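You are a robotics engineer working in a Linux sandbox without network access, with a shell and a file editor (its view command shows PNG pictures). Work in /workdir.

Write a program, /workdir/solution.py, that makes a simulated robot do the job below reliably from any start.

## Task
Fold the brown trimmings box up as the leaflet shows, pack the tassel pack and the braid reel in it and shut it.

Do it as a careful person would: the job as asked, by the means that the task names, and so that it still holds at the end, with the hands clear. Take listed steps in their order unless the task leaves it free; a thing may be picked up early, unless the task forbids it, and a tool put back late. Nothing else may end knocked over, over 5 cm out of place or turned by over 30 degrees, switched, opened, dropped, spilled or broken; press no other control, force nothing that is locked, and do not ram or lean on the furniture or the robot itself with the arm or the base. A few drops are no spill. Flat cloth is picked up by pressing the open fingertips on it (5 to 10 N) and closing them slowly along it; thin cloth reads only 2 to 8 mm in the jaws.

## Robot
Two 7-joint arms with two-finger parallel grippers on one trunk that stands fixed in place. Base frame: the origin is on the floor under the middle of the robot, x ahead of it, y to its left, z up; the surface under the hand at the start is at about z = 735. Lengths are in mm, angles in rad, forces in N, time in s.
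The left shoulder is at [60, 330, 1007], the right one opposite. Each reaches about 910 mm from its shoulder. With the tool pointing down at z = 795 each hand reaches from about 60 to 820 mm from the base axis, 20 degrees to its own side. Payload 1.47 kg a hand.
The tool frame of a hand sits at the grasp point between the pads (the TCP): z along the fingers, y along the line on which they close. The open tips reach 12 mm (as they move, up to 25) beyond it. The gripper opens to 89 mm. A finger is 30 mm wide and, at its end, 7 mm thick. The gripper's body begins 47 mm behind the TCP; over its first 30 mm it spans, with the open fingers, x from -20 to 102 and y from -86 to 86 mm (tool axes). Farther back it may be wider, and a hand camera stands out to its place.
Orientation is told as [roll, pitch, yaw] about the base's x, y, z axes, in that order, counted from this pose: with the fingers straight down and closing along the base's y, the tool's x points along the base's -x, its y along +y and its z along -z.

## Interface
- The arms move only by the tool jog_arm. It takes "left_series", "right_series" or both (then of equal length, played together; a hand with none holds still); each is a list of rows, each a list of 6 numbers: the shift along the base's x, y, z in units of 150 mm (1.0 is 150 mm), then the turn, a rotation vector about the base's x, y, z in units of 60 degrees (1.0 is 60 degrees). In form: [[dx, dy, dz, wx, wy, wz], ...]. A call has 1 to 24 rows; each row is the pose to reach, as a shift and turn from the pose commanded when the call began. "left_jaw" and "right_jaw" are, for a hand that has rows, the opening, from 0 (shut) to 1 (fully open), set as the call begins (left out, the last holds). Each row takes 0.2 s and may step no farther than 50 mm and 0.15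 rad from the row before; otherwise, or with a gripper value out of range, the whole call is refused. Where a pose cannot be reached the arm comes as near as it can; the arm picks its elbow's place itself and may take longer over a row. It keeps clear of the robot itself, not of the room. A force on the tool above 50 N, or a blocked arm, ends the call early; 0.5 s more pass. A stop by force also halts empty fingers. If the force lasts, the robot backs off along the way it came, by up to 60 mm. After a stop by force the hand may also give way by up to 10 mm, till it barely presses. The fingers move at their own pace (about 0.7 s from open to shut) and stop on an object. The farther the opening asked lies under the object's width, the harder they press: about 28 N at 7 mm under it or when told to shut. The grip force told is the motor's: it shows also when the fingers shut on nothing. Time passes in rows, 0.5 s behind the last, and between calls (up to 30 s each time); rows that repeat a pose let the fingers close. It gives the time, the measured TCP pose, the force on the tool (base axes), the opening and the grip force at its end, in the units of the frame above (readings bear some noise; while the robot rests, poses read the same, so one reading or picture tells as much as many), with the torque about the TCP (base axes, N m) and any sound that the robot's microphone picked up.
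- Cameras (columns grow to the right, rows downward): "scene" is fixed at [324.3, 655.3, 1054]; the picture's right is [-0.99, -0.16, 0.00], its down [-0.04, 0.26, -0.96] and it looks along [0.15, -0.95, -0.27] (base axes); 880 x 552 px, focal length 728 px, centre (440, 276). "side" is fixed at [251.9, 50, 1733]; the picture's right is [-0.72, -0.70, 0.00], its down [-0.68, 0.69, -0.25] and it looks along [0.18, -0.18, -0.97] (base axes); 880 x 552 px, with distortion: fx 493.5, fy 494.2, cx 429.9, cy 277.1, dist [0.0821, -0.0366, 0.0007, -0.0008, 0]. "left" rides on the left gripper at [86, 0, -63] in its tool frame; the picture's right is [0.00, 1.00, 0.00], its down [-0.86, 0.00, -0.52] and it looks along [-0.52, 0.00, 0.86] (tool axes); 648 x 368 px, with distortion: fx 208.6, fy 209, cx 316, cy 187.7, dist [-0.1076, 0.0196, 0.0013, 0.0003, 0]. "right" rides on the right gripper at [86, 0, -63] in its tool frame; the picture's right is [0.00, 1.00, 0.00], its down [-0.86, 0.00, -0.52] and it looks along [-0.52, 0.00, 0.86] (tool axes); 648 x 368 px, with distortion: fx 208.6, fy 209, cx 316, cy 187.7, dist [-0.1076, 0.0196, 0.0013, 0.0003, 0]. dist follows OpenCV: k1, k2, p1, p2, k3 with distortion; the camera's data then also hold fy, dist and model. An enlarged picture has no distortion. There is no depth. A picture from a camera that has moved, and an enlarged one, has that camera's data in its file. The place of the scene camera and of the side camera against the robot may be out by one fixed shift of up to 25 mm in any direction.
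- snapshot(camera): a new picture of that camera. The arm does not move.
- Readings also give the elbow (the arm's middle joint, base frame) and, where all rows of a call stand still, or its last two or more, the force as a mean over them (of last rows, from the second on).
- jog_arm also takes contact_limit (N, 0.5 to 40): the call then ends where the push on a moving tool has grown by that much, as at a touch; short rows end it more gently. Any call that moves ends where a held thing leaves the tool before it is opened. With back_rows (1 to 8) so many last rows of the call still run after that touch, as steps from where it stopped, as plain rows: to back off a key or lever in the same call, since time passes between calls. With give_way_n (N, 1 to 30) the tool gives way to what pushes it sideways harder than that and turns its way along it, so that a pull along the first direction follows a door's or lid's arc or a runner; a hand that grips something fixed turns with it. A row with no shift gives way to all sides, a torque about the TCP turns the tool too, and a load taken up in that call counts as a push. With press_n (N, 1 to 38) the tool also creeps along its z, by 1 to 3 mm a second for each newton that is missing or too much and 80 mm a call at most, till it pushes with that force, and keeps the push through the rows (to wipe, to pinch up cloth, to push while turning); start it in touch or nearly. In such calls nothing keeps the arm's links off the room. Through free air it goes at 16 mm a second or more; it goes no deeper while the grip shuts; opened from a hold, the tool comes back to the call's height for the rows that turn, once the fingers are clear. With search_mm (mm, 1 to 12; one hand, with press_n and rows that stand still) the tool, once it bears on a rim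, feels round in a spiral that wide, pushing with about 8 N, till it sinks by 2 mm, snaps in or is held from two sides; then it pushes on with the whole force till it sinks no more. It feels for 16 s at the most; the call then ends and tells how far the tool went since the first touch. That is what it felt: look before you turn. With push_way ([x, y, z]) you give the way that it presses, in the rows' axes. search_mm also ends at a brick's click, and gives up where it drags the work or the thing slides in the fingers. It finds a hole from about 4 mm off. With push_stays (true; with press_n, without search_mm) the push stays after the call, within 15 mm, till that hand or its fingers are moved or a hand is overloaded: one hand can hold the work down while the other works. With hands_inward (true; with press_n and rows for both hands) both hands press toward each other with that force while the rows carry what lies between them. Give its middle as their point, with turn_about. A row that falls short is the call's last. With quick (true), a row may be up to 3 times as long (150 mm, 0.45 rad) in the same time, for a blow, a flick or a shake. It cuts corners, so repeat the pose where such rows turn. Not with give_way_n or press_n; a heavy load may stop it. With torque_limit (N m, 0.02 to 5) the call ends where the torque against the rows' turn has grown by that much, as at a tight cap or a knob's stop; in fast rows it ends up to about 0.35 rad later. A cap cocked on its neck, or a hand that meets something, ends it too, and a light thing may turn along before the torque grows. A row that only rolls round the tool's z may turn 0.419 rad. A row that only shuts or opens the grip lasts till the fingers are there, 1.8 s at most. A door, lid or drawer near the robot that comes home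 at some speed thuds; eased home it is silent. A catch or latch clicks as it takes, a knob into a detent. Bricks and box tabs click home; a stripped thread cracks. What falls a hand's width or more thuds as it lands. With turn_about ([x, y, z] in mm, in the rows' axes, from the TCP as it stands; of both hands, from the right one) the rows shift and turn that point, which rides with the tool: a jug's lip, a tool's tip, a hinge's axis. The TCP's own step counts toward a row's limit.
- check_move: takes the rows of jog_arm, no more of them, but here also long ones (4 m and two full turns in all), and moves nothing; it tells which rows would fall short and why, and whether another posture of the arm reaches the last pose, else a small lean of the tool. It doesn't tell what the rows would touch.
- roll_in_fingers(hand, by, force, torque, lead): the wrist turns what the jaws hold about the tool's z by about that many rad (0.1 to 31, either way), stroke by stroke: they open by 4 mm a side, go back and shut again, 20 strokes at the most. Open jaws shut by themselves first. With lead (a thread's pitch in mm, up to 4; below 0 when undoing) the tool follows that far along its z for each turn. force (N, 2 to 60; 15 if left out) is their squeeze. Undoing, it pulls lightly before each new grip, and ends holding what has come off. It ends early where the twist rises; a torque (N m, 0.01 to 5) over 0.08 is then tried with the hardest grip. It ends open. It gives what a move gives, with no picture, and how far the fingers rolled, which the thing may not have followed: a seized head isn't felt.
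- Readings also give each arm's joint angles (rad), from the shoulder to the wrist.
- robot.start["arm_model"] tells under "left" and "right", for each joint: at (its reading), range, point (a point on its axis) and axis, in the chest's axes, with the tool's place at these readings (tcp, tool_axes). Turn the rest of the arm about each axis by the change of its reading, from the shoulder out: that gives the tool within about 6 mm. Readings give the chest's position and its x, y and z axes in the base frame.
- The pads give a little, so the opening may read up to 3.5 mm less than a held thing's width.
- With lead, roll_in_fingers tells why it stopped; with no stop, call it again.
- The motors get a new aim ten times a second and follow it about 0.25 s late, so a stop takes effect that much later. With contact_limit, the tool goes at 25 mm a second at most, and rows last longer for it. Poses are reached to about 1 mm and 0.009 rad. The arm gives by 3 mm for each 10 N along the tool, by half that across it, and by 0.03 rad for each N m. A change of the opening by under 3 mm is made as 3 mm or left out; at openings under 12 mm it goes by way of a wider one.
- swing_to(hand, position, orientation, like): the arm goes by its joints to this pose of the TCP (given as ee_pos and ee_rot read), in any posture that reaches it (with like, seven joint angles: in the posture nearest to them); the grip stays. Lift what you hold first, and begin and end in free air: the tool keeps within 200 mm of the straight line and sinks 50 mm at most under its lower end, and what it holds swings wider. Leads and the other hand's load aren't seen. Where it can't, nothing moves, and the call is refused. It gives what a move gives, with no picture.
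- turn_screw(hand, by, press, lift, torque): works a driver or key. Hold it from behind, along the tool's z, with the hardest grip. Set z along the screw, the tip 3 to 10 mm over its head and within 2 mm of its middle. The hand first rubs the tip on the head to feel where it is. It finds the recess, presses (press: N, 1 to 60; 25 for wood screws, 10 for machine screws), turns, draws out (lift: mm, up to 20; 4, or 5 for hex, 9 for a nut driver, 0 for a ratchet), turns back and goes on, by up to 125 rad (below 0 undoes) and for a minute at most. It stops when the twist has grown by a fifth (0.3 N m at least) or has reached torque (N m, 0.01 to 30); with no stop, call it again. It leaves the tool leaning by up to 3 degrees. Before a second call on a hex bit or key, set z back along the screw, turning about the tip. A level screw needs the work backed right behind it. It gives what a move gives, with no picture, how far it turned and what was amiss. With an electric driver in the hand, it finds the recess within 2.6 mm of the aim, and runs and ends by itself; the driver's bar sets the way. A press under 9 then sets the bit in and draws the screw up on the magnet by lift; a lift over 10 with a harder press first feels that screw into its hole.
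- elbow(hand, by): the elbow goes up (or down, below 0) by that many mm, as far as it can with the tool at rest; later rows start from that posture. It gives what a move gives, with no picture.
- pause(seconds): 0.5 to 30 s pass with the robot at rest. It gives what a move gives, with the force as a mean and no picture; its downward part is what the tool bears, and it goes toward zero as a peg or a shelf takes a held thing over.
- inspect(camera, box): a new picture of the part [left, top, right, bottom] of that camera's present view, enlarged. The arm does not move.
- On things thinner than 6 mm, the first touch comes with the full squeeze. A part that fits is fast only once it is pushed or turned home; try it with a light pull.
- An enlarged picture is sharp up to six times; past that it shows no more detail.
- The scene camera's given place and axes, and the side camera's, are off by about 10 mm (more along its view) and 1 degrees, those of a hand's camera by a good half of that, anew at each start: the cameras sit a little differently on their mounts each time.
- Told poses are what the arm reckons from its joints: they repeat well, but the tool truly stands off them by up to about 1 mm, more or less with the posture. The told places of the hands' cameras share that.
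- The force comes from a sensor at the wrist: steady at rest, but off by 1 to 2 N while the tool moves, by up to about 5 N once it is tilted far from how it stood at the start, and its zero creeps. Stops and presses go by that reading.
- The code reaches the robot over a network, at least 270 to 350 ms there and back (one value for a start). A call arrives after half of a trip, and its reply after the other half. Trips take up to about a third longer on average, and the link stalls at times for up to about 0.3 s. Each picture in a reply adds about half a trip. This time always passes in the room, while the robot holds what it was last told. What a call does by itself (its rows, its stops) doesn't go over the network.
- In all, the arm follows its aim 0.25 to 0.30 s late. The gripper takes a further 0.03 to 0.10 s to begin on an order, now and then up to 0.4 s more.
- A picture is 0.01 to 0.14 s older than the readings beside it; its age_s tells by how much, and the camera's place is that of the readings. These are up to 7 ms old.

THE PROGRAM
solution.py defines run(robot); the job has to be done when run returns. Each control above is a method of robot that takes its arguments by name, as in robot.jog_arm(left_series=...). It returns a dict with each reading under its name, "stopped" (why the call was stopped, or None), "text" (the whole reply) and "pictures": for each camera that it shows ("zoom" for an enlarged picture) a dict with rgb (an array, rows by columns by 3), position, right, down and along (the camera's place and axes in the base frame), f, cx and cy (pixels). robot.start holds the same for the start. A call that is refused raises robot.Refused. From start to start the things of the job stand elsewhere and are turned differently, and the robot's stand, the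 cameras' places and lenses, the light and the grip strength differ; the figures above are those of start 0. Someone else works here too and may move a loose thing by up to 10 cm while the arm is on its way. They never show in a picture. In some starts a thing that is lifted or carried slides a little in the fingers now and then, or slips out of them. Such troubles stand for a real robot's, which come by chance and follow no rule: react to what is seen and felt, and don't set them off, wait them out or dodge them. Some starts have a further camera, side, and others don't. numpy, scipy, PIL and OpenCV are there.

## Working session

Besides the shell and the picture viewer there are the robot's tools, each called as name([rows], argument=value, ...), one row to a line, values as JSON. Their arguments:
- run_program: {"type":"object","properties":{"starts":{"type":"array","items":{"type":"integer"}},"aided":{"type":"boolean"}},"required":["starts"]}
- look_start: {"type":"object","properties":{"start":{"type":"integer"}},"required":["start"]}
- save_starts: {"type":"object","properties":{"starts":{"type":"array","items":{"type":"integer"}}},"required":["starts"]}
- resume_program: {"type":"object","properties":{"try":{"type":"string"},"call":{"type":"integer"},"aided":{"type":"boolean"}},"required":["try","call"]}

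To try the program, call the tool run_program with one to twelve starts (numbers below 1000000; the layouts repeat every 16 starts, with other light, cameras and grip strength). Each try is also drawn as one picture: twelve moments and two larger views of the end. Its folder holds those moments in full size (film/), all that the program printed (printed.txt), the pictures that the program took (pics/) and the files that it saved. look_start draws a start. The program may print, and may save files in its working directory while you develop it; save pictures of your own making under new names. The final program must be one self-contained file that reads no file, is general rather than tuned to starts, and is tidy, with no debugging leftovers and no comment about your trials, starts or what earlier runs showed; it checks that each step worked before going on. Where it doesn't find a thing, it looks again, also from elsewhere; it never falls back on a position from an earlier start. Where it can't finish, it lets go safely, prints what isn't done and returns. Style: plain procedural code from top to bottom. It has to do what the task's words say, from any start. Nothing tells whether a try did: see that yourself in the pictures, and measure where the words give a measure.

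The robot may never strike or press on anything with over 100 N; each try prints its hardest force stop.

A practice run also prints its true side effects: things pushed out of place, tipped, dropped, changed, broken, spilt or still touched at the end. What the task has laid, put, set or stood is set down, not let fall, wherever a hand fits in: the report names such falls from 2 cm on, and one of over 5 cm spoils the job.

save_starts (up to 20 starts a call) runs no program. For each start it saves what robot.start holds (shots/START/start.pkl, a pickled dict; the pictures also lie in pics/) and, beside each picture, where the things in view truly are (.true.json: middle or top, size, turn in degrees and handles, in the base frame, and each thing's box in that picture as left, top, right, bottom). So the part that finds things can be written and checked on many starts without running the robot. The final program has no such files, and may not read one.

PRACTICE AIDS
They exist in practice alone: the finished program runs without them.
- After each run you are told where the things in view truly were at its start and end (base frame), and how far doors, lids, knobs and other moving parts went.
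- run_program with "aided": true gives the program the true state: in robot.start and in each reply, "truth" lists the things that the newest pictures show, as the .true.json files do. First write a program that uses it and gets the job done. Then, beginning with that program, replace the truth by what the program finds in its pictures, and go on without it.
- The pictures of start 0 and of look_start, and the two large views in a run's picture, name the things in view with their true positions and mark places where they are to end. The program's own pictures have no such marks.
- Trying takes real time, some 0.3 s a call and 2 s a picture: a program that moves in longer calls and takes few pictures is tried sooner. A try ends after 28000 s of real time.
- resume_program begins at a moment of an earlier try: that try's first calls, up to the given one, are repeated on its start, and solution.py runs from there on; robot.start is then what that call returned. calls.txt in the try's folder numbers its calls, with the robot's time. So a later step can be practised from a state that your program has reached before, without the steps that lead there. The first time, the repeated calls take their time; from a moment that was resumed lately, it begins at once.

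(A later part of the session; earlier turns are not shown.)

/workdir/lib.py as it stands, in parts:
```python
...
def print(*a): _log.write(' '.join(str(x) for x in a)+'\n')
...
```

```bash
cd /workdir && cat prim.py && cat e1.py tail.py mk.sh last.sh mont.py top.py tr.py
```

```text
LEAN={'left':rx(-30)@rz(180),'right':rx(30)@rz(180)}
def hold(h,p,f=30,R=None,up=90):
    R=LEAN[h] if R is None else R
    mv(h,P((p[0],p[1],up),R),w=0);sync(h);mv(h,P((p[0],p[1],7),R));force(h,(0,0,-f),hold=5,tag='hold',push_stays=True)
def reach(h,pose,n=2,tag='reach'):
    for i in range(n):
        e=pose[0]-meas(h)[0]
        if np.linalg.norm(e)<1: break
        mv(h,(S['cmd'][h][0]+e,pose[1]),tag=tag)
def lift(h,H,e,L,R,at,f=12,top=50,up=40):
    H=np.array(H,float);e=np.array(e,float);B=S['B']
    Q=lambda d,z: P(H+e*d+Z*z,R,at)
    mv(h,Q(L+4,up),w=0);sync(h);mv(h,Q(L+4,4))
    press(h,3,tag='down',hold=3)
    press(h,f,-e-0.25*Z,tag='edge',hold=6)
    H=H+e*((B.T@(meas(h)[0]-Q(L,0)[0]))@e)
    p,Rc=S['cmd'][h];c=lambda t:B@(e*np.cos(np.radians(t))+Z*np.sin(np.radians(t)))
    mv(h,[(p+L*(c(t)-c(0)),Rc) for t in np.linspace(0,top,13)[1:]],tag='arc')
    return Q
def cs(a): return np.cos(np.radians(a)),np.sin(np.radians(a))
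def over(h,Q,L,a,top=55,lap=17):
    c,s=cs(top-23)
    mv(h,[Q(L+4,L*cs(top)[1]-6),Q(L+4,L*s-lap)],tag='off');sync(h)
    mv(h,[Q(L*cs(t)[0]+1.4,L*cs(t)[1]-lap+2) for t in np.linspace(top-23,90,9)],tag='up')
def arcpts(Q,r,a0,a1,n=None):
    n=n or int(abs(a1-a0)/8)+2
    return [Q(r*cs(t)[0]+1.4*cs(t)[1],1.4+r*cs(t)[1]-1.4*cs(t)[0]) for t in np.linspace(a0,a1,n)]
def obs(p=(0,0,30),half=200):
    for k in list(S['truth']):
        if k in LOC: del S['truth'][k]
    zoom(p,'scene',half);set_frame(*true_frame());print('      frame',S['O'][:2].round(1),round(true_frame()[2],1))
def up(h,z=100):
    rel(h,(0,0,z-tip(h)[2]));sync(h)
def drag(x,y,yaw):
    pts={'left':(0,100),'right':(0,-170)}
    Pz=lambda z:{h:P((*pts[h],z),LEAN[h]) for h in pts}
    move(**Pz(100),lw=0,rw=0);move(**Pz(8));move(**Pz(1),step=2,tag='press')
    a=A(*S['O'][:2],np.degrees(np.arctan2(S['B'][1,0],S['B'][0,0])));W={'left':[],'right':[]}
    for t in np.linspace(0,1,9)[1:]:
        set_frame(*(a+(A(x,y,yaw)-a)*t))
        for h,p in Pz(1).items(): W[h].append(p)
    move(**W,step=8,tag='drag');move(**Pz(100))
def side(s):
    h,o=('right','left') if s>0 else('left','right');v=-20*s
    move(**{h:P((s*166,v,100),LEAN[h]),o:P((-s*10,v/2,100),LEAN[o])})
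    hold(o,(-s*10,v/2))
    Q=lift(h,(91.5*s,v,0),(s,0,0),55.3,LEAN[h],(15*s,0,0),top=55)
    mv(h,[Q(60,42),Q(60,11)],tag='off');sync(h)
    mv(h,[Q(55.3*cs(t)[0]+1.4,55.3*cs(t)[1]-13) for t in np.linspace(27,90,9)],tag='up')
    Q2=lambda d,z:Q(d,z+2.5)
    mv(h,arcpts(Q2,42,90,148),tag='over');call('pause',seconds=8);zoom()
    mv(h,arcpts(Q2,42,148,70,5));up(h);up(o)
def ear(s,f,a=145):
    h='left' if f>0 else 'right';R=rx(-15*f)
    def E(t,z=20):
        c,n=cs(t);r=np.interp(t,[90,140],[38,48]);k=1.4+15*abs(c)+5*abs(n)
        return P((s*(91.5-r*n+k*c),f*(73.2+r*c+k*n),z),R)
    mv(h,[E(-25,90),E(-25)]);sync(h)
    mv(h,[E(t) for t in np.linspace(-25,a,18)],tag=f'ear {s} {f}');call('pause',seconds=6);zoom()
    mv(h,[E(t) for t in np.linspace(a,60,7)]+[E(60,90)])
def roll(h,d):
    n=int(np.ceil(abs(d)/150))
    for i in range(n):
        p,R=S['cmd'][h];mv(h,(p,R@rz(-d/n)),turn=0.4,tag='roll')
def resume(robot,*fr):
    init(robot);set_frame(*fr)
    for h in('left','right'):
        p,R=meas(h)
        if np.linalg.norm(F(h))>3: S['cmd'][h]=(p-give(h),R)
def rollpt(g,r=42,u=0,R=rz(270)):
    c,s=cs(g)
    return P((u,73.35+r*c+4.75*s+15*np.clip((180-g)/25,-1,1),55+r*s-4.75*c),R)
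def check(h,poses,quiet=False):
    p,R=S['cmd'][h]
    r=S['robot'].check_move(**{h+'_series':[list((q-p)/150)+list(Rot.from_matrix(Q@R.T).as_rotvec()/np.radians(60)) for q,Q in poses]});S['n']=S.get('n',0)+1
    if not quiet: print('   check',r['text'][:230].replace('\n',' | '))
    return r
def fold(h,H,e,L,R,at,hp,a,f=12):
    o='left' if h=='right' else 'right';H=A(*H,0);e=A(*e,0)
    move(**{h:P(H+e*(L+19)+Z*100,R),o:P((*hp,100),LEAN[o])})
    hold(o,hp)
    Q=lift(h,H,e,L,R,at,top=55,f=f)
    mv(h,[Q(L+4.7,L*.76),Q(L+4.7,L*.2)],tag='off');sync(h)
    mv(h,[Q(L*cs(t)[0]+1.4,L*cs(t)[1]-13) for t in np.linspace(27,90,9)],tag='up')
    Q2=lambda d,z:Q(d,z+5*abs(R[2,1]))
    mv(h,arcpts(Q2,L-13,90,a),tag='over');call('pause',seconds=8);zoom((0,-200,30),cam='side')
    mv(h,arcpts(Q2,L-13,a,70,5));up(h);up(o)
def sw(h,p,R):
    pose=P(p,R);swing(h,pose,ik(h,pose))
def force(h,f,**k):
    f=S['B']@np.array(f,float);d=give(h,f);d/=np.linalg.norm(d)
    return press(h,float(f@d),S['B'].T@d,**k)
def up(h,z=100):
    p,R=meas(h)[0],S['cmd'][h][1]
    mv(h,[(p,R),(p+A(0,0,2),R),(p+A(0,0,z-tip(h)[2]),R)]);sync(h)
def flappt(l,f,r,x=0,u=40,R=rz(90)):
    c,s=cs(l);a,b=cs(l-f)
    return P((u,-76.6-x+143.2*c+r*a-1.4*b,56.4+143.2*s+r*b+1.4*a),R,(-15,0,0))
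def shut():
    h='right';R=rz(90);u=-20;z=lambda:zoom((0,0,70),half=160)
    C=lambda t,lap:P((u,-76.6-199*cs(t)[0]-1.4,199*cs(t)[1]-lap),R,(-15,0,0))
    def L(l):
        r=np.interp(l,[33,90],[104,100]);c,s=cs(l)
        return P((u,-76.6+r*c-1.4*s,56.4+r*s+1.4*c),rx(np.interp(l,[60,90],[20,0]))@R,(-15,0,0))
    RL=ry(-40)@rz(270);RF=rx(-10)@rz(270)
    mv('left',[P((-80,80,110),RL),P((-80,80,66),RL)]);force('left',(0,0,-20),push_stays=True,tag='hold');zoom()
    mv(h,[C(t,np.interp(t,[60,90],[18,42])) for t in np.linspace(40,90,8)]+[L(l) for l in np.linspace(80,33,8)],tag='up');z()
    up('left',70);mv('left',[P((-90,150,90),RL),P((0,150,150),RF),flappt(35,45,28,u=0,R=RF)]);z()
    mv('left',flappt(31,66,28,u=0,R=RF),step=5,tag='take');z()
    mv(h,[L(45),P((0,-105,120),R),P((0,-105,10),R),P((0,-94.5,10),R)],tag='stop');z()
    print('mark',S['n'])
    W=[(28,82,28,5),(25,92,28,6)],[(22,98,28,5)],[(17,98,28,4)],[(13.5,97,28,3)]
    for w in W: mv('left',[flappt(*a,u=0,R=RF) for a in w],step=8,tag=str(w[-1]));z()
    h='left';rel(h,(0,15,0));z();call('pause',seconds=5);z()
    mv(h,[P((0,95,115),RF),P((0,40,115),RF),P((0,40,57),RF)],step=10,tag='press');z()
    call('pause',seconds=8);up(h,150);z();rel('right',(0,-15,0));up('right',150);call('pause',seconds=20);z()
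def run(robot):
    resume(robot,416.9,-102.1,5.7);shut()
    set_frame(400,200,0);out=[]
    for y in(270,180):
        mv('left',P((0,0,150),rz(y)));r=zoom((0,0,260),half=230);out.append((meas('left'),r['pictures']['zoom']))
    mv('left',w=89,hold=3);r=zoom((0,0,260),half=230);out.append((meas('left'),r['pictures']['zoom']))
    pickle.dump(out,open('hand.pkl','wb'))
_run=run
def run(robot):
    try: _run(robot)
    except Exception as e:
        import traceback;print('EXC',traceback.format_exc()[-700:] if not isinstance(e,SystemError) else e)
        zoom((0,0,40),'scene',200)
cat lib.py prim.py ${1:-e1.py} tail.py > solution.py
d=$(ls -d runs/* | tail -1); cat $d/log.txt | grep -v "s : .*[])0-9] $"; rm -f v/a.png; python3 mont.py v/a.png ${1:-4} ${2:-0.45} $d/z*.jpg
import sys,cv2,numpy as np
def mont(files,out,cols=2,scale=1.0,labels=None):
    ims=[cv2.imread(f) if isinstance(f,str) else f for f in files]
    ims=[cv2.resize(i,None,fx=scale,fy=scale,interpolation=cv2.INTER_AREA if scale<1 else cv2.INTER_CUBIC) for i in ims]
    h=max(i.shape[0] for i in ims); w=max(i.shape[1] for i in ims)
    rows=(len(ims)+cols-1)//cols
    M=np.zeros((rows*h,cols*w,3),np.uint8)
    for k,i in enumerate(ims):
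        r,c=divmod(k,cols); M[r*h:r*h+i.shape[0],c*w:c*w+i.shape[1]]=i
        l=labels[k] if labels else (files[k].split('/')[-1] if isinstance(files[k],str) else str(k))
        cv2.putText(M,l,(c*w+4,r*h+14),0,0.45,(0,0,0),3);cv2.putText(M,l,(c*w+4,r*h+14),0,0.45,(0,255,255),1)
    cv2.imwrite(out,M)
if __name__=='__main__':
    mont(sys.argv[4:],sys.argv[1],int(sys.argv[2]),float(sys.argv[3]))
import pickle,numpy as np,cv2
from mont import mont
def proj(c,p):
    d=p-np.array(c['position']);z=d@c['along'];x=d@c['right']/z;y=d@c['down']/z
    if c.get('dist') is not None:
        k1,k2,p1,p2,k3=c['dist'];r=x*x+y*y;g=1+k1*r+k2*r*r+k3*r**3
        x,y=x*g+2*p1*x*y+p2*(r+2*x*x),y*g+p1*(r+2*y*y)+2*p2*x*y
    return c['cx']+c['f']*x,c['cy']+c.get('fy',c['f'])*y
if __name__=='__main__':
  ims=[]
  for n in range(16):
    s=pickle.load(open(f'shots/{n}/start.pkl','rb'));c=s['pictures']['side']
    y,x=np.meshgrid(np.arange(450,-750,-3.),np.arange(900,90,-3.))
    a,b=proj(c,np.stack([x,y,0*x+735],-1));im=cv2.remap(c['rgb'][...,::-1],a.astype('f4'),b.astype('f4'),cv2.INTER_LINEAR)
    for X in(200,400,600,800): 
        for Y in range(-600,500,200): cv2.circle(im,(int((450-Y)/3),int((900-X)/3)),2,(0,0,255),-1)
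    ims.append(im)
  mont(ims,'v/a.png',4)
import json,glob,pickle,sys
def truth(n):
    d={}
    for f in glob.glob(f'shots/{n}/pics/*.true.json'):
        for t in json.load(open(f))['things']: d[t['name']]=t
    return d
if __name__=='__main__':
  for n in range(16):
    d=truth(n); s=pickle.load(open(f'shots/{n}/start.pkl','rb'))
    print('==',n, s['left_ee_pos'],s['right_ee_pos'],s['chest position'], s['pictures']['scene']['position'], s['pictures'].get('side',{}).get('position'))
    for k,t in d.items():
        if 'moves' not in t: print('  ',k,{a:b for a,b in t.items() if a not in('name','box')})
    print('   ',[k.replace('brown trimmings box ','') for k,t in d.items() if 'moves' in t])
```

```bash
cd /workdir && ls runs runs/025* runs/025*/* | head -80; cat shots/4/pics/*side.true.json | python3 -c "
import json,sys
d=json.load(sys.stdin)
print({k:v for k,v in d.items() if k!='things'})
for t in d['things']: print(t)"; for r in 016 019 022 024; do echo == $r; ls runs/$r*/ | grep -v jpg; done
```

```text
runs/025_start4/calls.txt
runs/025_start4/film.png
runs/025_start4/hand.pkl
runs/025_start4/log.txt
runs/025_start4/printed.txt
runs/025_start4/q.txt
runs/025_start4/solution.py
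runs/025_start4/z004_scene.jpg
runs/025_start4/z006_scene.jpg
runs/025_start4/z009_scene.jpg
runs/025_start4/z011_scene.jpg
runs/025_start4/z013_scene.jpg
runs/025_start4/z015_scene.jpg
runs/025_start4/z017_scene.jpg
runs/025_start4/z019_scene.jpg
runs/025_start4/z021_scene.jpg
runs/025_start4/z023_scene.jpg
runs/025_start4/z025_scene.jpg
runs/025_start4/z027_scene.jpg
runs/025_start4/z030_scene.jpg
runs/025_start4/z034_scene.jpg
runs/025_start4/z036_scene.jpg
runs/025_start4/z038_scene.jpg
runs/025_start4/z040_scene.jpg

runs:
002_start9
003_start2
004_start4
005_start4
006_start4
007_start4
008_start4
009_start4
010_start4
011_start4
012_start4
013_start4
014_start4
015_start4
016_start4
017_start4
018_start4
019_start4
020_start4
021_start4
022_start4
023_start4
024_start4
025_start4

runs/025_start4:
calls.txt
film
film.png
hand.pkl
log.txt
pics
printed.txt
q.txt
solution.py
z004_scene.jpg
z006_scene.jpg
z009_scene.jpg
z011_scene.jpg
z013_scene.jpg
z015_scene.jpg
z017_scene.jpg
z019_scene.jpg
z021_scene.jpg
z023_scene.jpg
z025_scene.jpg
z027_scene.jpg
z030_scene.jpg
z034_scene.jpg
z036_scene.jpg
z038_scene.jpg
z040_scene.jpg

runs/025_start4/film:
{'time_s': 0.0}
{'name': 'brown trimmings box', 'centre': [386.0, -117.0, 736.0], 'size': [183.0, 153.0, 3.0], 'yaw': -167.0, 'tilt': 0, 'foot_top_z': [735.0, 738.0], 'box': [458, 250, 565, 377]}
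{'name': 'tassel pack', 'centre': [429.0, 203.0, 752.0], 'size': [85.0, 45.0, 16.0], 'yaw': -153.0, 'tilt': 0, 'foot_top_z': [744.0, 760.0], 'box': [291, 198, 332, 259]}
{'name': 'brown trimmings box inside', 'top': [386.0, -119.0, 738.0], 'size': [156.0, 116.0], 'yaw': -167.0}
{'name': 'braid reel', 'centre': [394.0, 291.0, 752.0], 'size': [56.0, 56.0, 17.0], 'yaw': -169.0, 'tilt': 0, 'foot_top_z': [744.0, 761.0], 'box': [226, 214, 268, 254]}
{'name': 'brown trimmings box back wall', 'centre': [410.0, -218.0, 736.0], 'moves': 'turns', 'axis': [-0.97, -0.23, 0.0], 'pivot': [403.0, -191.0, 736.0], 'now': -0.0, 'shut_open': [90.0, 0.0], 'box': [563, 254, 604, 378]}
{'name': 'brown trimmings box left back ear', 'centre': [525.0, -190.0, 736.0], 'handles': [[520.0, -214.0, 736.0]], 'moves': 'turns', 'axis': [-0.97, -0.23, 0.0], 'pivot': [519.0, -161.0, 736.0], 'now': 0.0, 'shut_open': [90.0, 0.0], 'box': [560, 220, 601, 253]}
{'name': 'trimmings board', 'centre': [412.0, 245.0, 739.0], 'size': [140.0, 200.0, 9.0], 'yaw': -159.0, 'tilt': 0, 'foot_top_z': [735.0, 744.0], 'box': [214, 183, 353, 286]}
{'name': 'brown trimmings box left side', 'centre': [502.0, -90.0, 736.0], 'moves': 'turns', 'axis': [0.23, -0.97, 0.0], 'pivot': [475.0, -96.0, 736.0], 'now': -0.0, 'shut_open': [90.0, 0.0], 'box': [463, 216, 561, 254]}
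{'name': 'brown trimmings box lid', 'centre': [432.0, -315.0, 736.0], 'moves': 'turns', 'axis': [-0.97, -0.23, 0.0], 'pivot': [416.0, -245.0, 736.0], 'now': 0.0, 'shut_open': [90.0, 0.0], 'box': [600, 258, 706, 379]}
{'name': 'brown trimmings box right back ear', 'centre': [294.0, -244.0, 736.0], 'handles': [[303.0, -265.0, 736.0]], 'moves': 'turns', 'axis': [-0.97, -0.23, 0.0], 'pivot': [286.0, -216.0, 736.0], 'now': 0.0, 'shut_open': [90.0, 0.0], 'box': [563, 378, 606, 415]}
{'name': 'brown trimmings box left lid wing', 'centre': [538.0, -293.0, 736.0], 'handles': [[559.0, -302.0, 736.0]], 'moves': 'turns', 'axis': [0.23, -0.97, 0.0], 'pivot': [517.0, -295.0, 736.0], 'now': 0.0, 'shut_open': [90.0, 0.0], 'box': [604, 245, 687, 260]}
{'name': 'brown trimmings box right side', 'centre': [270.0, -144.0, 736.0], 'moves': 'turns', 'axis': [-0.23, 0.97, 0.0], 'pivot': [297.0, -138.0, 736.0], 'now': -0.0, 'shut_open': [90.0, 0.0], 'box': [459, 372, 564, 415]}
{'name': 'brown trimmings box right lid wing', 'centre': [328.0, -343.0, 736.0], 'handles': [[314.0, -360.0, 736.0]], 'moves': 'turns', 'axis': [-0.23, 0.97, 0.0], 'pivot': [348.0, -335.0, 736.0], 'now': 0.0, 'shut_open': [90.0, 0.0], 'box': [608, 375, 701, 412]}
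{'name': 'brown trimmings box front wall', 'centre': [362.0, -15.0, 736.0], 'moves': 'turns', 'axis': [0.97, 0.23, 0.0], 'pivot': [368.0, -42.0, 736.0], 'now': -0.0, 'shut_open': [90.0, 0.0], 'box': [419, 248, 461, 373]}
{'name': 'brown trimmings box left front ear', 'centre': [478.0, 10.0, 736.0], 'handles': [[463.0, 30.0, 736.0]], 'moves': 'turns', 'axis': [0.97, 0.23, 0.0], 'pivot': [486.0, -18.0, 736.0], 'now': -0.0, 'shut_open': [90.0, 0.0], 'box': [424, 216, 463, 249]}
{'name': 'brown trimmings box wall top', 'centre': [355.0, 15.0, 736.0], 'moves': 'turns', 'axis': [0.97, 0.23, 0.0], 'pivot': [356.0, 11.0, 736.0], 'now': -0.0, 'shut_open': [90.0, 0.0], 'box': [415, 251, 424, 369]}
== 016
calls.txt
film
film.png
log.txt
pics
printed.txt
solution.py
== 019
calls.txt
film
film.png
log.txt
pics
printed.txt
solution.py
== 022
calls.txt
film
film.png
log.txt
pics
printed.txt
q.txt
solution.py
== 024
calls.txt
film
film.png
log.txt
pics
printed.txt
q.txt
solution.py
```

View /workdir/start0/pics/000_scene.png

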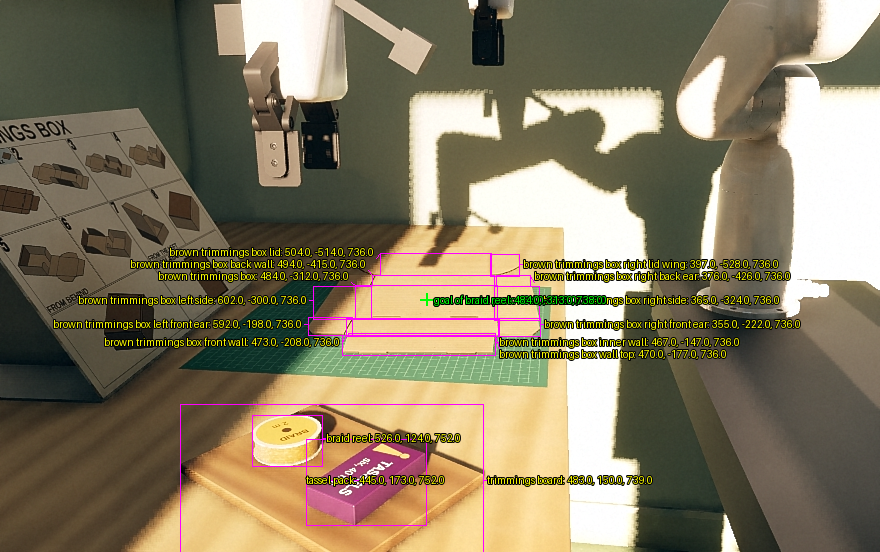

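View /workdir/start0/pics/000_right.png

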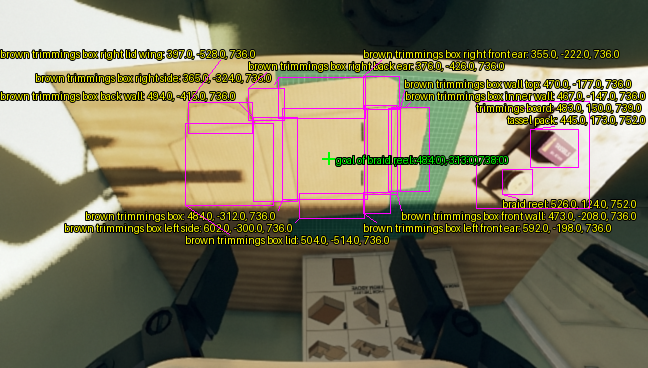

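```bash
cd /workdir && for r in 016 019 022 024; do echo "=========== $r"; awk '/^def run\(robot\)/{c++} c==1' runs/${r}_start4/solution.py | grep -v '^_run'; done; echo; grep -n "def " runs/016_start4/solution.py | tail -8
```

```text
=========== 016
def run(robot):
    resume(robot,421.8,-115.4,6.5);h='left';R=rz(270)
    move(left=P((0,200,110)),right=P((0,-35,100),LEAN['right']));roll(h,270)
    hold('right',(0,-35))
    Q=lift(h,(0,76.7,0),(0,1,0),115.1,R,(-15,0,0),f=8,top=45);zoom()
    mv(h,[Q(122,75),Q(122,15)],tag='off');sync(h);zoom()
    mv(h,[Q(115*cs(t)[0]+1.4,115*cs(t)[1]-18) for t in np.linspace(18,90,12)],tag='up');zoom()
    for a,b in((90,120),(120,155),(155,180),(180,205),(205,230),(230,250),(250,262),(262,270),(270,276)):
        mv(h,[rollpt(g) for g in np.linspace(a,b,5)],tag=f'roll {b}');zoom(cam='side')
    rel(h,(0,-20,0));up(h);zoom()
=========== 019
def run(robot):
    resume(robot,423,-114.4,6.7);h='left'
    rel(h,(0,0,-6));press(h,25,hold=6,push_stays=True,tag='pin')
    up('right');best=None
    for u,R in((-65,ry(-20)@rx(40)),(-65,ry(-10)@rx(55)),(70,ry(35)@rx(40)),(70,ry(25)@rx(30)@rz(-180)),(70,ry(30)@rx(50))):
        W=[P((u,-35,110),R),P((u,72,85),R),P((u,72,68),R)]
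        r=check('right',W+[P((u,72,50),R)])
        if best is None and 'short' not in r['text'] and 'would' not in r['text']: best=W
    if best is None: return
    mv('right',best);sync('right');zoom()
    for f in(8,16,24,32): press('right',f,hold=5,tag='top');zoom(cam='side')
    up('right');rel('right',(-60,-60,0));zoom(cam='side');rel(h,(0,0,16));rel(h,(0,-20,0));up(h);zoom()
    move(left=P((0,200,140),rz(270)));mv('right',P((0,-30,140),rx(30)));zoom((0,70,20),cam='right',half=120)
=========== 022
def run(robot):
    resume(robot,423,-109.4,6.5);obs()
    sw('right',(0,-230,160),rx(30)@rz(-30));sw('left',(0,-100,160),LEAN['left'])
    fold('right',(87,-230),(1,0),47.8,rx(30),(15,0,0),(-10,-205),158);obs((0,-100,30),300)
    sw('right',(0,-260,160),LEAN['right'])
    fold('left',(-87,-210),(-1,0),47.8,LEAN['left'],(15,0,0),(10,-220),158);obs((0,-100,30),300)
    move(left=P((0,-100,120),LEAN['left']));sw('right',(0,-340,160),rz(90))
    R=rz(-270);h='right'
    fold(h,(0,-274.8),(0,-1),48.2,R,(-15,0,0),(0,-175),170);obs((0,-100,30),300)
    print(S['n'])
    move(right=P((0,-300,100),R),left=P((0,0,100),rz(180)));hold('left',(-20,15),R=rz(180))
    Q=lift(h,(0,-76.6,0),(0,-1,0),199.6,R,(-15,0,0),f=6,top=30);zoom((0,-200,30),cam='side')
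    mv(h,[Q(208,90),Q(208,10)],tag='off');sync(h);zoom((0,-200,30),cam='left')
    mv(h,[Q(199*cs(t)[0]+1.4,199*cs(t)[1]-20) for t in np.linspace(10,75,12)],tag='up');zoom((0,-80,80))
    mv(h,[Q(199*cs(t)[0]+1.4,199*cs(t)[1]-20) for t in np.linspace(75,15,8)],tag='back');up('left');obs((0,-80,60),250)
    mv('left',[P((0,73,100),LEAN['left']),P((0,73,64),LEAN['left'])]);press('left',20,push_stays=True,tag='hold')
    Q=lambda d,z:P((0,-76.6-d,z),R,(-15,0,0))
    mv(h,[Q(199*cs(t)[0]+1.4,199*cs(t)[1]-40) for t in np.linspace(17,90,12)],tag='up');zoom((0,-80,80))
    def L(l):
        r=np.interp(l,[20,90],[118,104]);c,s=cs(l)
        return Q(-r*c+1.4*s,56.4+r*s+1.4*c)
    for a,b in((90,60),(60,45),(45,30),(30,20),(20,12),(12,5),(5,0),(0,-1.5)):
        mv(h,[L(l) for l in np.linspace(a,b,5)],tag=f'shut {b}');zoom((0,0,50),cam='left',half=400)
    call('pause',seconds=10)
    mv(h,[L(l) for l in np.linspace(0,30,5)],tag='open');zoom();up('left');up(h,200);call('pause',seconds=10);zoom()
=========== 024
def run(robot):
    resume(robot,418.1,-103.9,5.7);R=rz(90);h='right'
    Q=lambda d,z:P((0,-274.8-d,z),R,(-15,0,0))
    mv(h,[Q(40,30),Q(40,100)]);up('left');obs((0,-100,30),300)
    RL=rx(-12)@rz(250)
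    mv('left',P((0,25,110),RL));hold('left',(0,25),R=RL,up=100)
    Q=lambda d,z:P((0,-76.6-d,z),R,(-15,0,0))
    mv(h,[Q(238,60),Q(238,5),Q(204,5)],tag='in');zoom((0,-200,30),cam='side')
    lift(h,(0,-76.6,0),(0,-1,0),199.6,R,(-15,0,0),f=7,top=55,up=5);zoom((0,-200,30),cam='side')
    C=lambda t,lap:Q(199*cs(t)[0]+1.4,199*cs(t)[1]-lap)
    mv(h,[C(t,6) for t in np.linspace(50,30,4)]+[Q(225,60),Q(228,22)],tag='off');sync(h);zoom((0,-200,30),cam='side')
    def L(l,u=0):
        r=np.interp(l,[55,90],[140,122]);c,s=cs(l)
        return P((u,-76.6+r*c-1.4*s,56.4+r*s+1.4*c),R,(-15,0,0))
    mv(h,[C(t,18) for t in np.linspace(12,90,12)]+[L(80),L(72)],tag='up');zoom((0,-80,80))
    mv(h,[L(80)]+[C(t,18) for t in np.linspace(90,40,8)],tag='back');up('left');obs((0,-80,60),250)
    print('mark',S['n'])
    shut()

172:def side(s):
182:def ear(s,f,a=145):
184:    def E(t,z=20):
190:def roll(h,d):
194:def resume(robot,*fr):
199:def rollpt(g,r=42,u=0,R=rz(270)):
202:def run(robot):
213:def run(robot):
```

```bash
cd /workdir && cat runs/016_start4/log.txt | cut -c1-190 | head -70; echo ======; cat runs/025_start4/log.txt | cut -c1-170 | head -50
```

```text
[1] 178s : L [0.7,199.2,110.6] F[0.4,-0.4,-0.5] R [-0.1,-34.6,100.8] F[-0.8,-1,0.6] 
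[2] 180s roll: L [0.5,199.4,110.5] F[0.1,-0.6,-0.2] 
[3] 182s roll: L [0.7,199.2,110.1] F[0.4,-0.2,-0.2] 
[4] 184s : R [-0.7,-35,90.4] F[-0.8,-0.7,1] 
[5] 185s : R [-0.7,-34.3,7.3] F[-0.9,-0.7,1.1] 
[6] 187s hold: R [-0.3,-34,3.3] F[-7.9,-6.5,29] 
[7] 188s : L [-0.7,210.2,40.1] F[0.2,-0,-0.2]  (R [-0,-34,3] F[-8,-6,29]) 
[8] 190s : L [0.4,210.5,4] F[0.1,-0.2,-0.3]  (R [-0,-34,3] F[-7,-6,28]) 
[9] 192s down: L [-0,210.4,0] F[-0,0.8,3.1]  (R [0,-34,3] F[-7,-6,28]) 
[10] 194s edge: L [0.5,207.1,0] F[-1.6,7.5,10.9]  (R [0,-34,3] F[-6,-5,30]) 
[11] 197s arc: L [-0.1,173.6,78.9] F[0.1,4.5,1.9]  (R [0,-34,3] F[-6,-5,30]) 
      front wall=31.9 inner wall=12.2 left back ear=87.9 left front ear=83.5 left side=79.2 right back ear=87.2 right front ear=84.5 right side=78.9 wall top=13.4 base=[422.0, -115.0, 736.0]
[14] 200s off: L [0.4,214.5,16] F[-0.1,-0.2,-0.2]  (R [0,-34,3] F[-6,-4,30]) 
   sync left [0.5 0.6 1. ]
      front wall=9.3 left back ear=87.9 left front ear=83.5 left side=79.2 right back ear=87.2 right front ear=84.5 right side=78.9 wall top=-0.8 base=[422.0, -115.0, 736.0] -173.0 tilt 0
[16] 204s up: L [-0.5,93.1,97.7] F[0.4,1.4,1.7]  (R [0,-34,3] F[-6,-4,30]) 
      front wall=58.9 inner wall=18.8 left back ear=87.9 left front ear=83.5 left side=79.2 right back ear=87.2 right front ear=84.5 right side=78.9 wall top=45.3 base=[422.0, -115.0, 736.0]
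[18] 206s roll 120: L [-0.3,70.6,94.3] F[0.8,1,2.6]  (R [1,-34,3] F[-6,-4,30]) 
      front wall=72.1 inner wall=18.1 left back ear=87.9 left front ear=85.1 left side=79.0 right back ear=87.2 right front ear=85.0 right side=78.8 wall top=46.9 base=[423.0, -115.0, 736.0]
[21] 209s roll 155: L [-0.4,50.9,79.7] F[-0,-0.4,4.7]  (R [1,-34,3] F[-5,-4,30]) 
      front wall=81.2 inner wall=20.8 left back ear=87.9 left front ear=90.0 left side=79.2 right back ear=87.2 right front ear=90.3 right side=79.1 wall top=56.0 base=[423.0, -115.0, 736.0]
[23] 212s roll 180: L [0.8,31.8,62.5] F[0.1,2.9,5.7]  (R [1,-34,3] F[-5,-4,30]) 
      front wall=92.4 inner wall=38.9 left back ear=87.9 left front ear=106.9 left side=82.0 right back ear=87.2 right front ear=107.2 right side=82.0 wall top=48.3 base=[423.0, -115.0, 736.
[25] 214s roll 205: L [4.6,17.7,56.8] F[-1.9,7.5,25.9]  (R [1,-34,3] F[-5,-4,29]) 
      front wall=92.1 inner wall=62.2 left back ear=87.9 left front ear=104.7 left side=82.4 right back ear=87.2 right front ear=105.0 right side=82.5 wall top=35.2 base=[423.0, -115.0, 736.
[27] 216s roll 230: L [4.9,20.2,50.7] F[-2.6,1.5,37.7]  (R [1,-34,3] F[-4,-4,29]) 
      front wall=91.4 inner wall=87.5 left back ear=87.9 left front ear=99.9 left side=83.7 right back ear=87.2 right front ear=100.2 right side=83.8 wall top=21.6 base=[423.0, -115.0, 736.0
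[29] 219s roll 250: L [-1,35.6,18.7] F[0.4,-5.7,1.2]  (R [1,-33,3] F[-5,-4,30]) 
      front wall=89.0 inner wall=104.6 left back ear=87.9 left front ear=89.5 left side=86.3 right back ear=87.2 right front ear=89.5 right side=86.3 wall top=50.7 base=[423.0, -115.0, 736.0
[31] 221s roll 262: L [-0.7,43.7,15.1] F[0.8,-5.9,-1]  (R [1,-33,4] F[-5,-3,29]) 
      front wall=89.5 inner wall=112.0 left back ear=87.9 left front ear=89.5 left side=87.1 right back ear=87.2 right front ear=89.5 right side=87.1 wall top=53.8 base=[423.0, -114.0, 736.0
[33] 224s roll 270: L [-0.8,51.1,13] F[-0.4,-3.5,-0.2]  (R [1,-33,4] F[-4,-3,29]) 
      front wall=90.3 inner wall=120.0 left back ear=87.9 left front ear=89.8 left side=87.6 right back ear=87.2 right front ear=89.8 right side=87.6 wall top=54.8 base=[423.0, -114.0, 736.0
[35] 226s roll 276: L [-0.6,54.7,12.5] F[1.4,-7,-2.7]  (R [1,-33,4] F[-4,-3,29]) 
      front wall=90.6 inner wall=121.5 left back ear=87.9 left front ear=90.0 left side=87.7 right back ear=87.2 right front ear=90.0 right side=87.7 wall top=57.4 base=[423.0, -114.0, 736.0
[37] 228s : L [-0.5,37.1,12.6] F[-0.3,-1.5,0.3]  (R [1,-33,4] F[-4,-3,29]) 
[38] 230s : L [-0.2,36.7,99.5] F[0.2,0.1,-0.2]  (R [1,-33,4] F[-4,-3,29]) 
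   sync left [-0.1 -1.3 -0.6]
      front wall=51.5 inner wall=70.0 left back ear=87.9 left front ear=83.6 left side=83.5 right back ear=87.2 right front ear=84.6 right side=82.9 wall top=30.9 base=[423.0, -114.0, 736.0]
======
[1] 425s : L [-79.3,79.9,65.9] F[-0.3,0.1,-0.3] 
[2] 427s hold: L [-80.4,80.7,59.4] F[-1.7,0.2,20.1] 
      back wall=36.5 front wall=90.5 inner wall=96.8 left back ear=88.0 left lid wing=91.7 left side=88.9 lid=5.2 lid flap=49.6 right back ear=87.2 right front ear=90.8 r
[5] 432s up: R [-20.4,-5.1,109.8] F[-0.3,-1.8,1.9]  (L [-80,81,59] F[-1,0,20]) 
      back wall=90.4 left back ear=90.0 lid=56.0 right back ear=90.0 base=[417.0, -102.0, 737.0] -174.0 tilt 0
[7] 434s : L [-81.1,82.6,68.5] F[-0.2,0,-0.2] 
   sync left [-0.6  1.3 -1.3]
[8] 438s : L [0.1,83.8,132.1] F[0.3,0.2,-0.2] 
      front wall=89.5 lid=54.3 right front ear=89.6 base=[417.0, -96.0, 736.0] -175.0 tilt 0
[10] 440s take: L [0.5,84.5,112.7] F[-0.4,0.7,0.5] 
      lid=61.1 lid flap=55.3 base=[417.0, -104.0, 736.0] -175.0 tilt 0
[12] 444s stop: R [-1,-94.6,10.5] F[-0.3,-2.2,0.3] 
      lid=60.2 lid flap=58.0 base=[417.0, -103.0, 736.0] -175.0 tilt 0
mark 13
[14] 446s (25,92,28,6): L [0.8,75.6,89.1] F[-0,3.8,1]  (R [-1,-96,10] F[-1,-4,0]) 
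      back wall=89.6 lid=65.9 lid flap=96.9 base=[417.0, -104.0, 736.0] -176.0 tilt 0
[16] 448s (22,98,28,5): L [0.8,75.8,80.9] F[0.4,4,1]  (R [-1,-96,10] F[-1,-4,1]) 
      lid=69.1 lid flap=100.7 base=[417.0, -104.0, 736.0] -176.0 tilt 0
[18] 450s (17,98,28,4): L [0.8,78.1,68.1] F[0.6,3.2,0.5]  (R [-1,-95,10] F[-1,-4,1]) 
      lid=73.9 base=[417.0, -103.0, 736.0] -176.0 tilt 0
[20] 452s (13.5,97,28,3): L [0.5,79.8,59.6] F[0.4,2.9,0.2]  (R [-1,-95,10] F[-1,-3,0]) 
      lid=77.4 lid flap=98.3 base=[417.0, -103.0, 736.0] -175.0 tilt 0
[22] 454s : L [0.3,94.1,59.6] F[0.2,0.4,-0.3] 
      back wall=86.3 left back ear=89.3 lid flap=93.8 right back ear=89.3 base=[416.0, -99.0, 736.0] -175.0 tilt 0
       base=[416.0, -99.0, 736.0] -175.0 tilt 0
[26] 465s press: L [-0,40.1,57.5] F[0.6,-0.1,0.4] 
      back wall=87.8 lid=93.5 lid flap=86.3 right lid wing=92.8 base=[416.0, -99.0, 736.0] -175.0 tilt 0
[29] 476s : L [0,40.9,149.7] F[0,0,-0.4] 
       base=[416.0, -99.0, 736.0] -175.0 tilt 0
[31] 478s : R [-0.9,-109.2,10.7] F[-0.5,-0.3,0.4] 
[32] 480s : R [-1.5,-109,151] F[-0.6,-0.2,0.1] 
   sync right [-0.7  0.2  1. ]
       base=[416.0, -99.0, 736.0] -175.0 tilt 0
[35] 504s : L [-0.3,0.2,150.4] F[0.3,-0.2,-0.5] 
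       base=[416.0, -99.0, 736.0] -175.0 tilt 0
[37] 508s : L [0.5,0,149.9] F[0.4,0.1,-0.7] 
       base=[416.0, -99.0, 736.0] -175.0 tilt 0
[39] 510s : L [0.3,0.3,162] F[0.5,0.1,-0.7] w88.9 
       base=[416.0, -99.0, 736.0] -175.0 tilt 0
```

```bash
cd /workdir && python3 top.py; for r in 012 013 014 015; do echo "=========== $r"; awk '/^def run\(robot\)/{c++} c==1' runs/${r}_start4/solution.py | grep -v '^_run' | cut -c1-200| head -12; done; grep -h -E "drag|press|frame" runs/01[2-5]_start4/log.txt | cut -c1-200 | head -20
```

```text
=========== 012
def run(robot):
    init(robot);set_frame(385.61,-117.07,13.24)
    look=lambda: zoom((0,0,30),'scene',170)
    move(right=P((100,-100,200),LEAN['right']),left=P((0,100,200),LEAN['left']),lw=0,rw=0)
    hold('left',(0,0))
    h='right';Q=lift(h,(91.5,0,0),(1,0,0),55.3,LEAN[h],(15,0,0),top=55);over(h,Q,55.3,90)
    for a in(90,105,115):
        d=1.4/np.cos(np.radians(a-90))-36*np.tan(np.radians(a-90))
        mv(h,Q(d,40),step=8,tag=f'over {a}');reach(h,Q(d,40));look()
        mv(h,Q(d+30,40));look()
    call('pause',seconds=10);look()
    mv(h,Q(d,40),step=8,tag=f'over {a}');reach(h,Q(d,40));look();call('pause',seconds=15);show('held',[h]);mv(h,Q(d+30,40));look()
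=========== 013
def run(robot):
    init(robot);set_frame(390,-117,13.2)
    for h in('left','right'): S['cmd'][h]=(meas(h)[0]-give(h),meas(h)[1])
    look=lambda: zoom((0,0,30),'scene',170)
    h='left';Q=lambda d,z: P((-91.5-d,20,z),LEAN[h],(-15,5,0))
    mv(h,Q(50,40));look()
    for a in(135,150,):
        mv(h,arcpts(Q,42,70,a),tag=f'over {a}');reach(h,arcpts(Q,42,70,a)[-1]);look()
        mv(h,arcpts(Q,42,a,60,5));look()
    # near front ear: the finger's side pushes it round its upright crease
    mv('right',P((0,0,30),LEAN['right']));hold('right',(0,-50),up=30)
    E=lambda t,r=45: P((-91.5+r*cs(t)[1]-1.4*cs(t)[0],73.2+r*cs(t)[0]+1.4*cs(t)[1],30),rx(-10),(-15 if t<88 else 15,-5,0))
=========== 014
def run(robot):
    init(robot);set_frame(390,-117,13.2)
    for h in('left','right'): S['cmd'][h]=(meas(h)[0]-give(h),meas(h)[1])
    look=lambda: zoom((0,0,30),'scene',170)
    h='left';Q=lambda d,z: P((-91.5-d,20,z),LEAN[h],(-15,5,0))
    mv(h,Q(50,40))
    a=130
    for n,t in((1,0),(4,0),(1,10),(1,30),(1,60)):
        for i in range(n):
            mv(h,arcpts(Q,42,60,a+2),tag=f'over {a} {n} {t}' if i==n-1 else '')
            if i==n-1:
                for k in range(0,t,30): call('pause',seconds=min(30,t))
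=========== 015
def run(robot):
    init(robot);set_frame(385.61,-117.07,13.24)
    drag(440,-110,0);obs()
    side(1);obs();side(-1);obs()
    move(left=P((-100,120,100),rx(-15)));hold('right',(0,-55),20)
    ear(-1,1);ear(1,1);up('right');obs()
    move(right=P((100,-120,100),rx(15)));hold('left',(0,55),20)
    ear(1,-1,150);ear(-1,-1,150);up('left');obs()
    print(time.time()-S['t0'])
[3] 7s press: L [0.6,100,3.8] F[-0.1,3.9,8.7] R [-0.4,-170.2,4.3] F[-2.9,-1.1,10.5] 
[4] 11s drag: L [-2.1,99.2,4.1] F[-5,2.5,8.5] R [0.3,-170.6,4.3] F[-1.8,-3.1,10.6] 
      frame [ 419.3 -112.9] 7.3
      frame [ 418. -115.] 6.8
      frame [ 420.8 -114.8] 6.5
      frame [ 421.6 -114.2] 6.5
      frame [ 421.8 -115.4] 6.5
```

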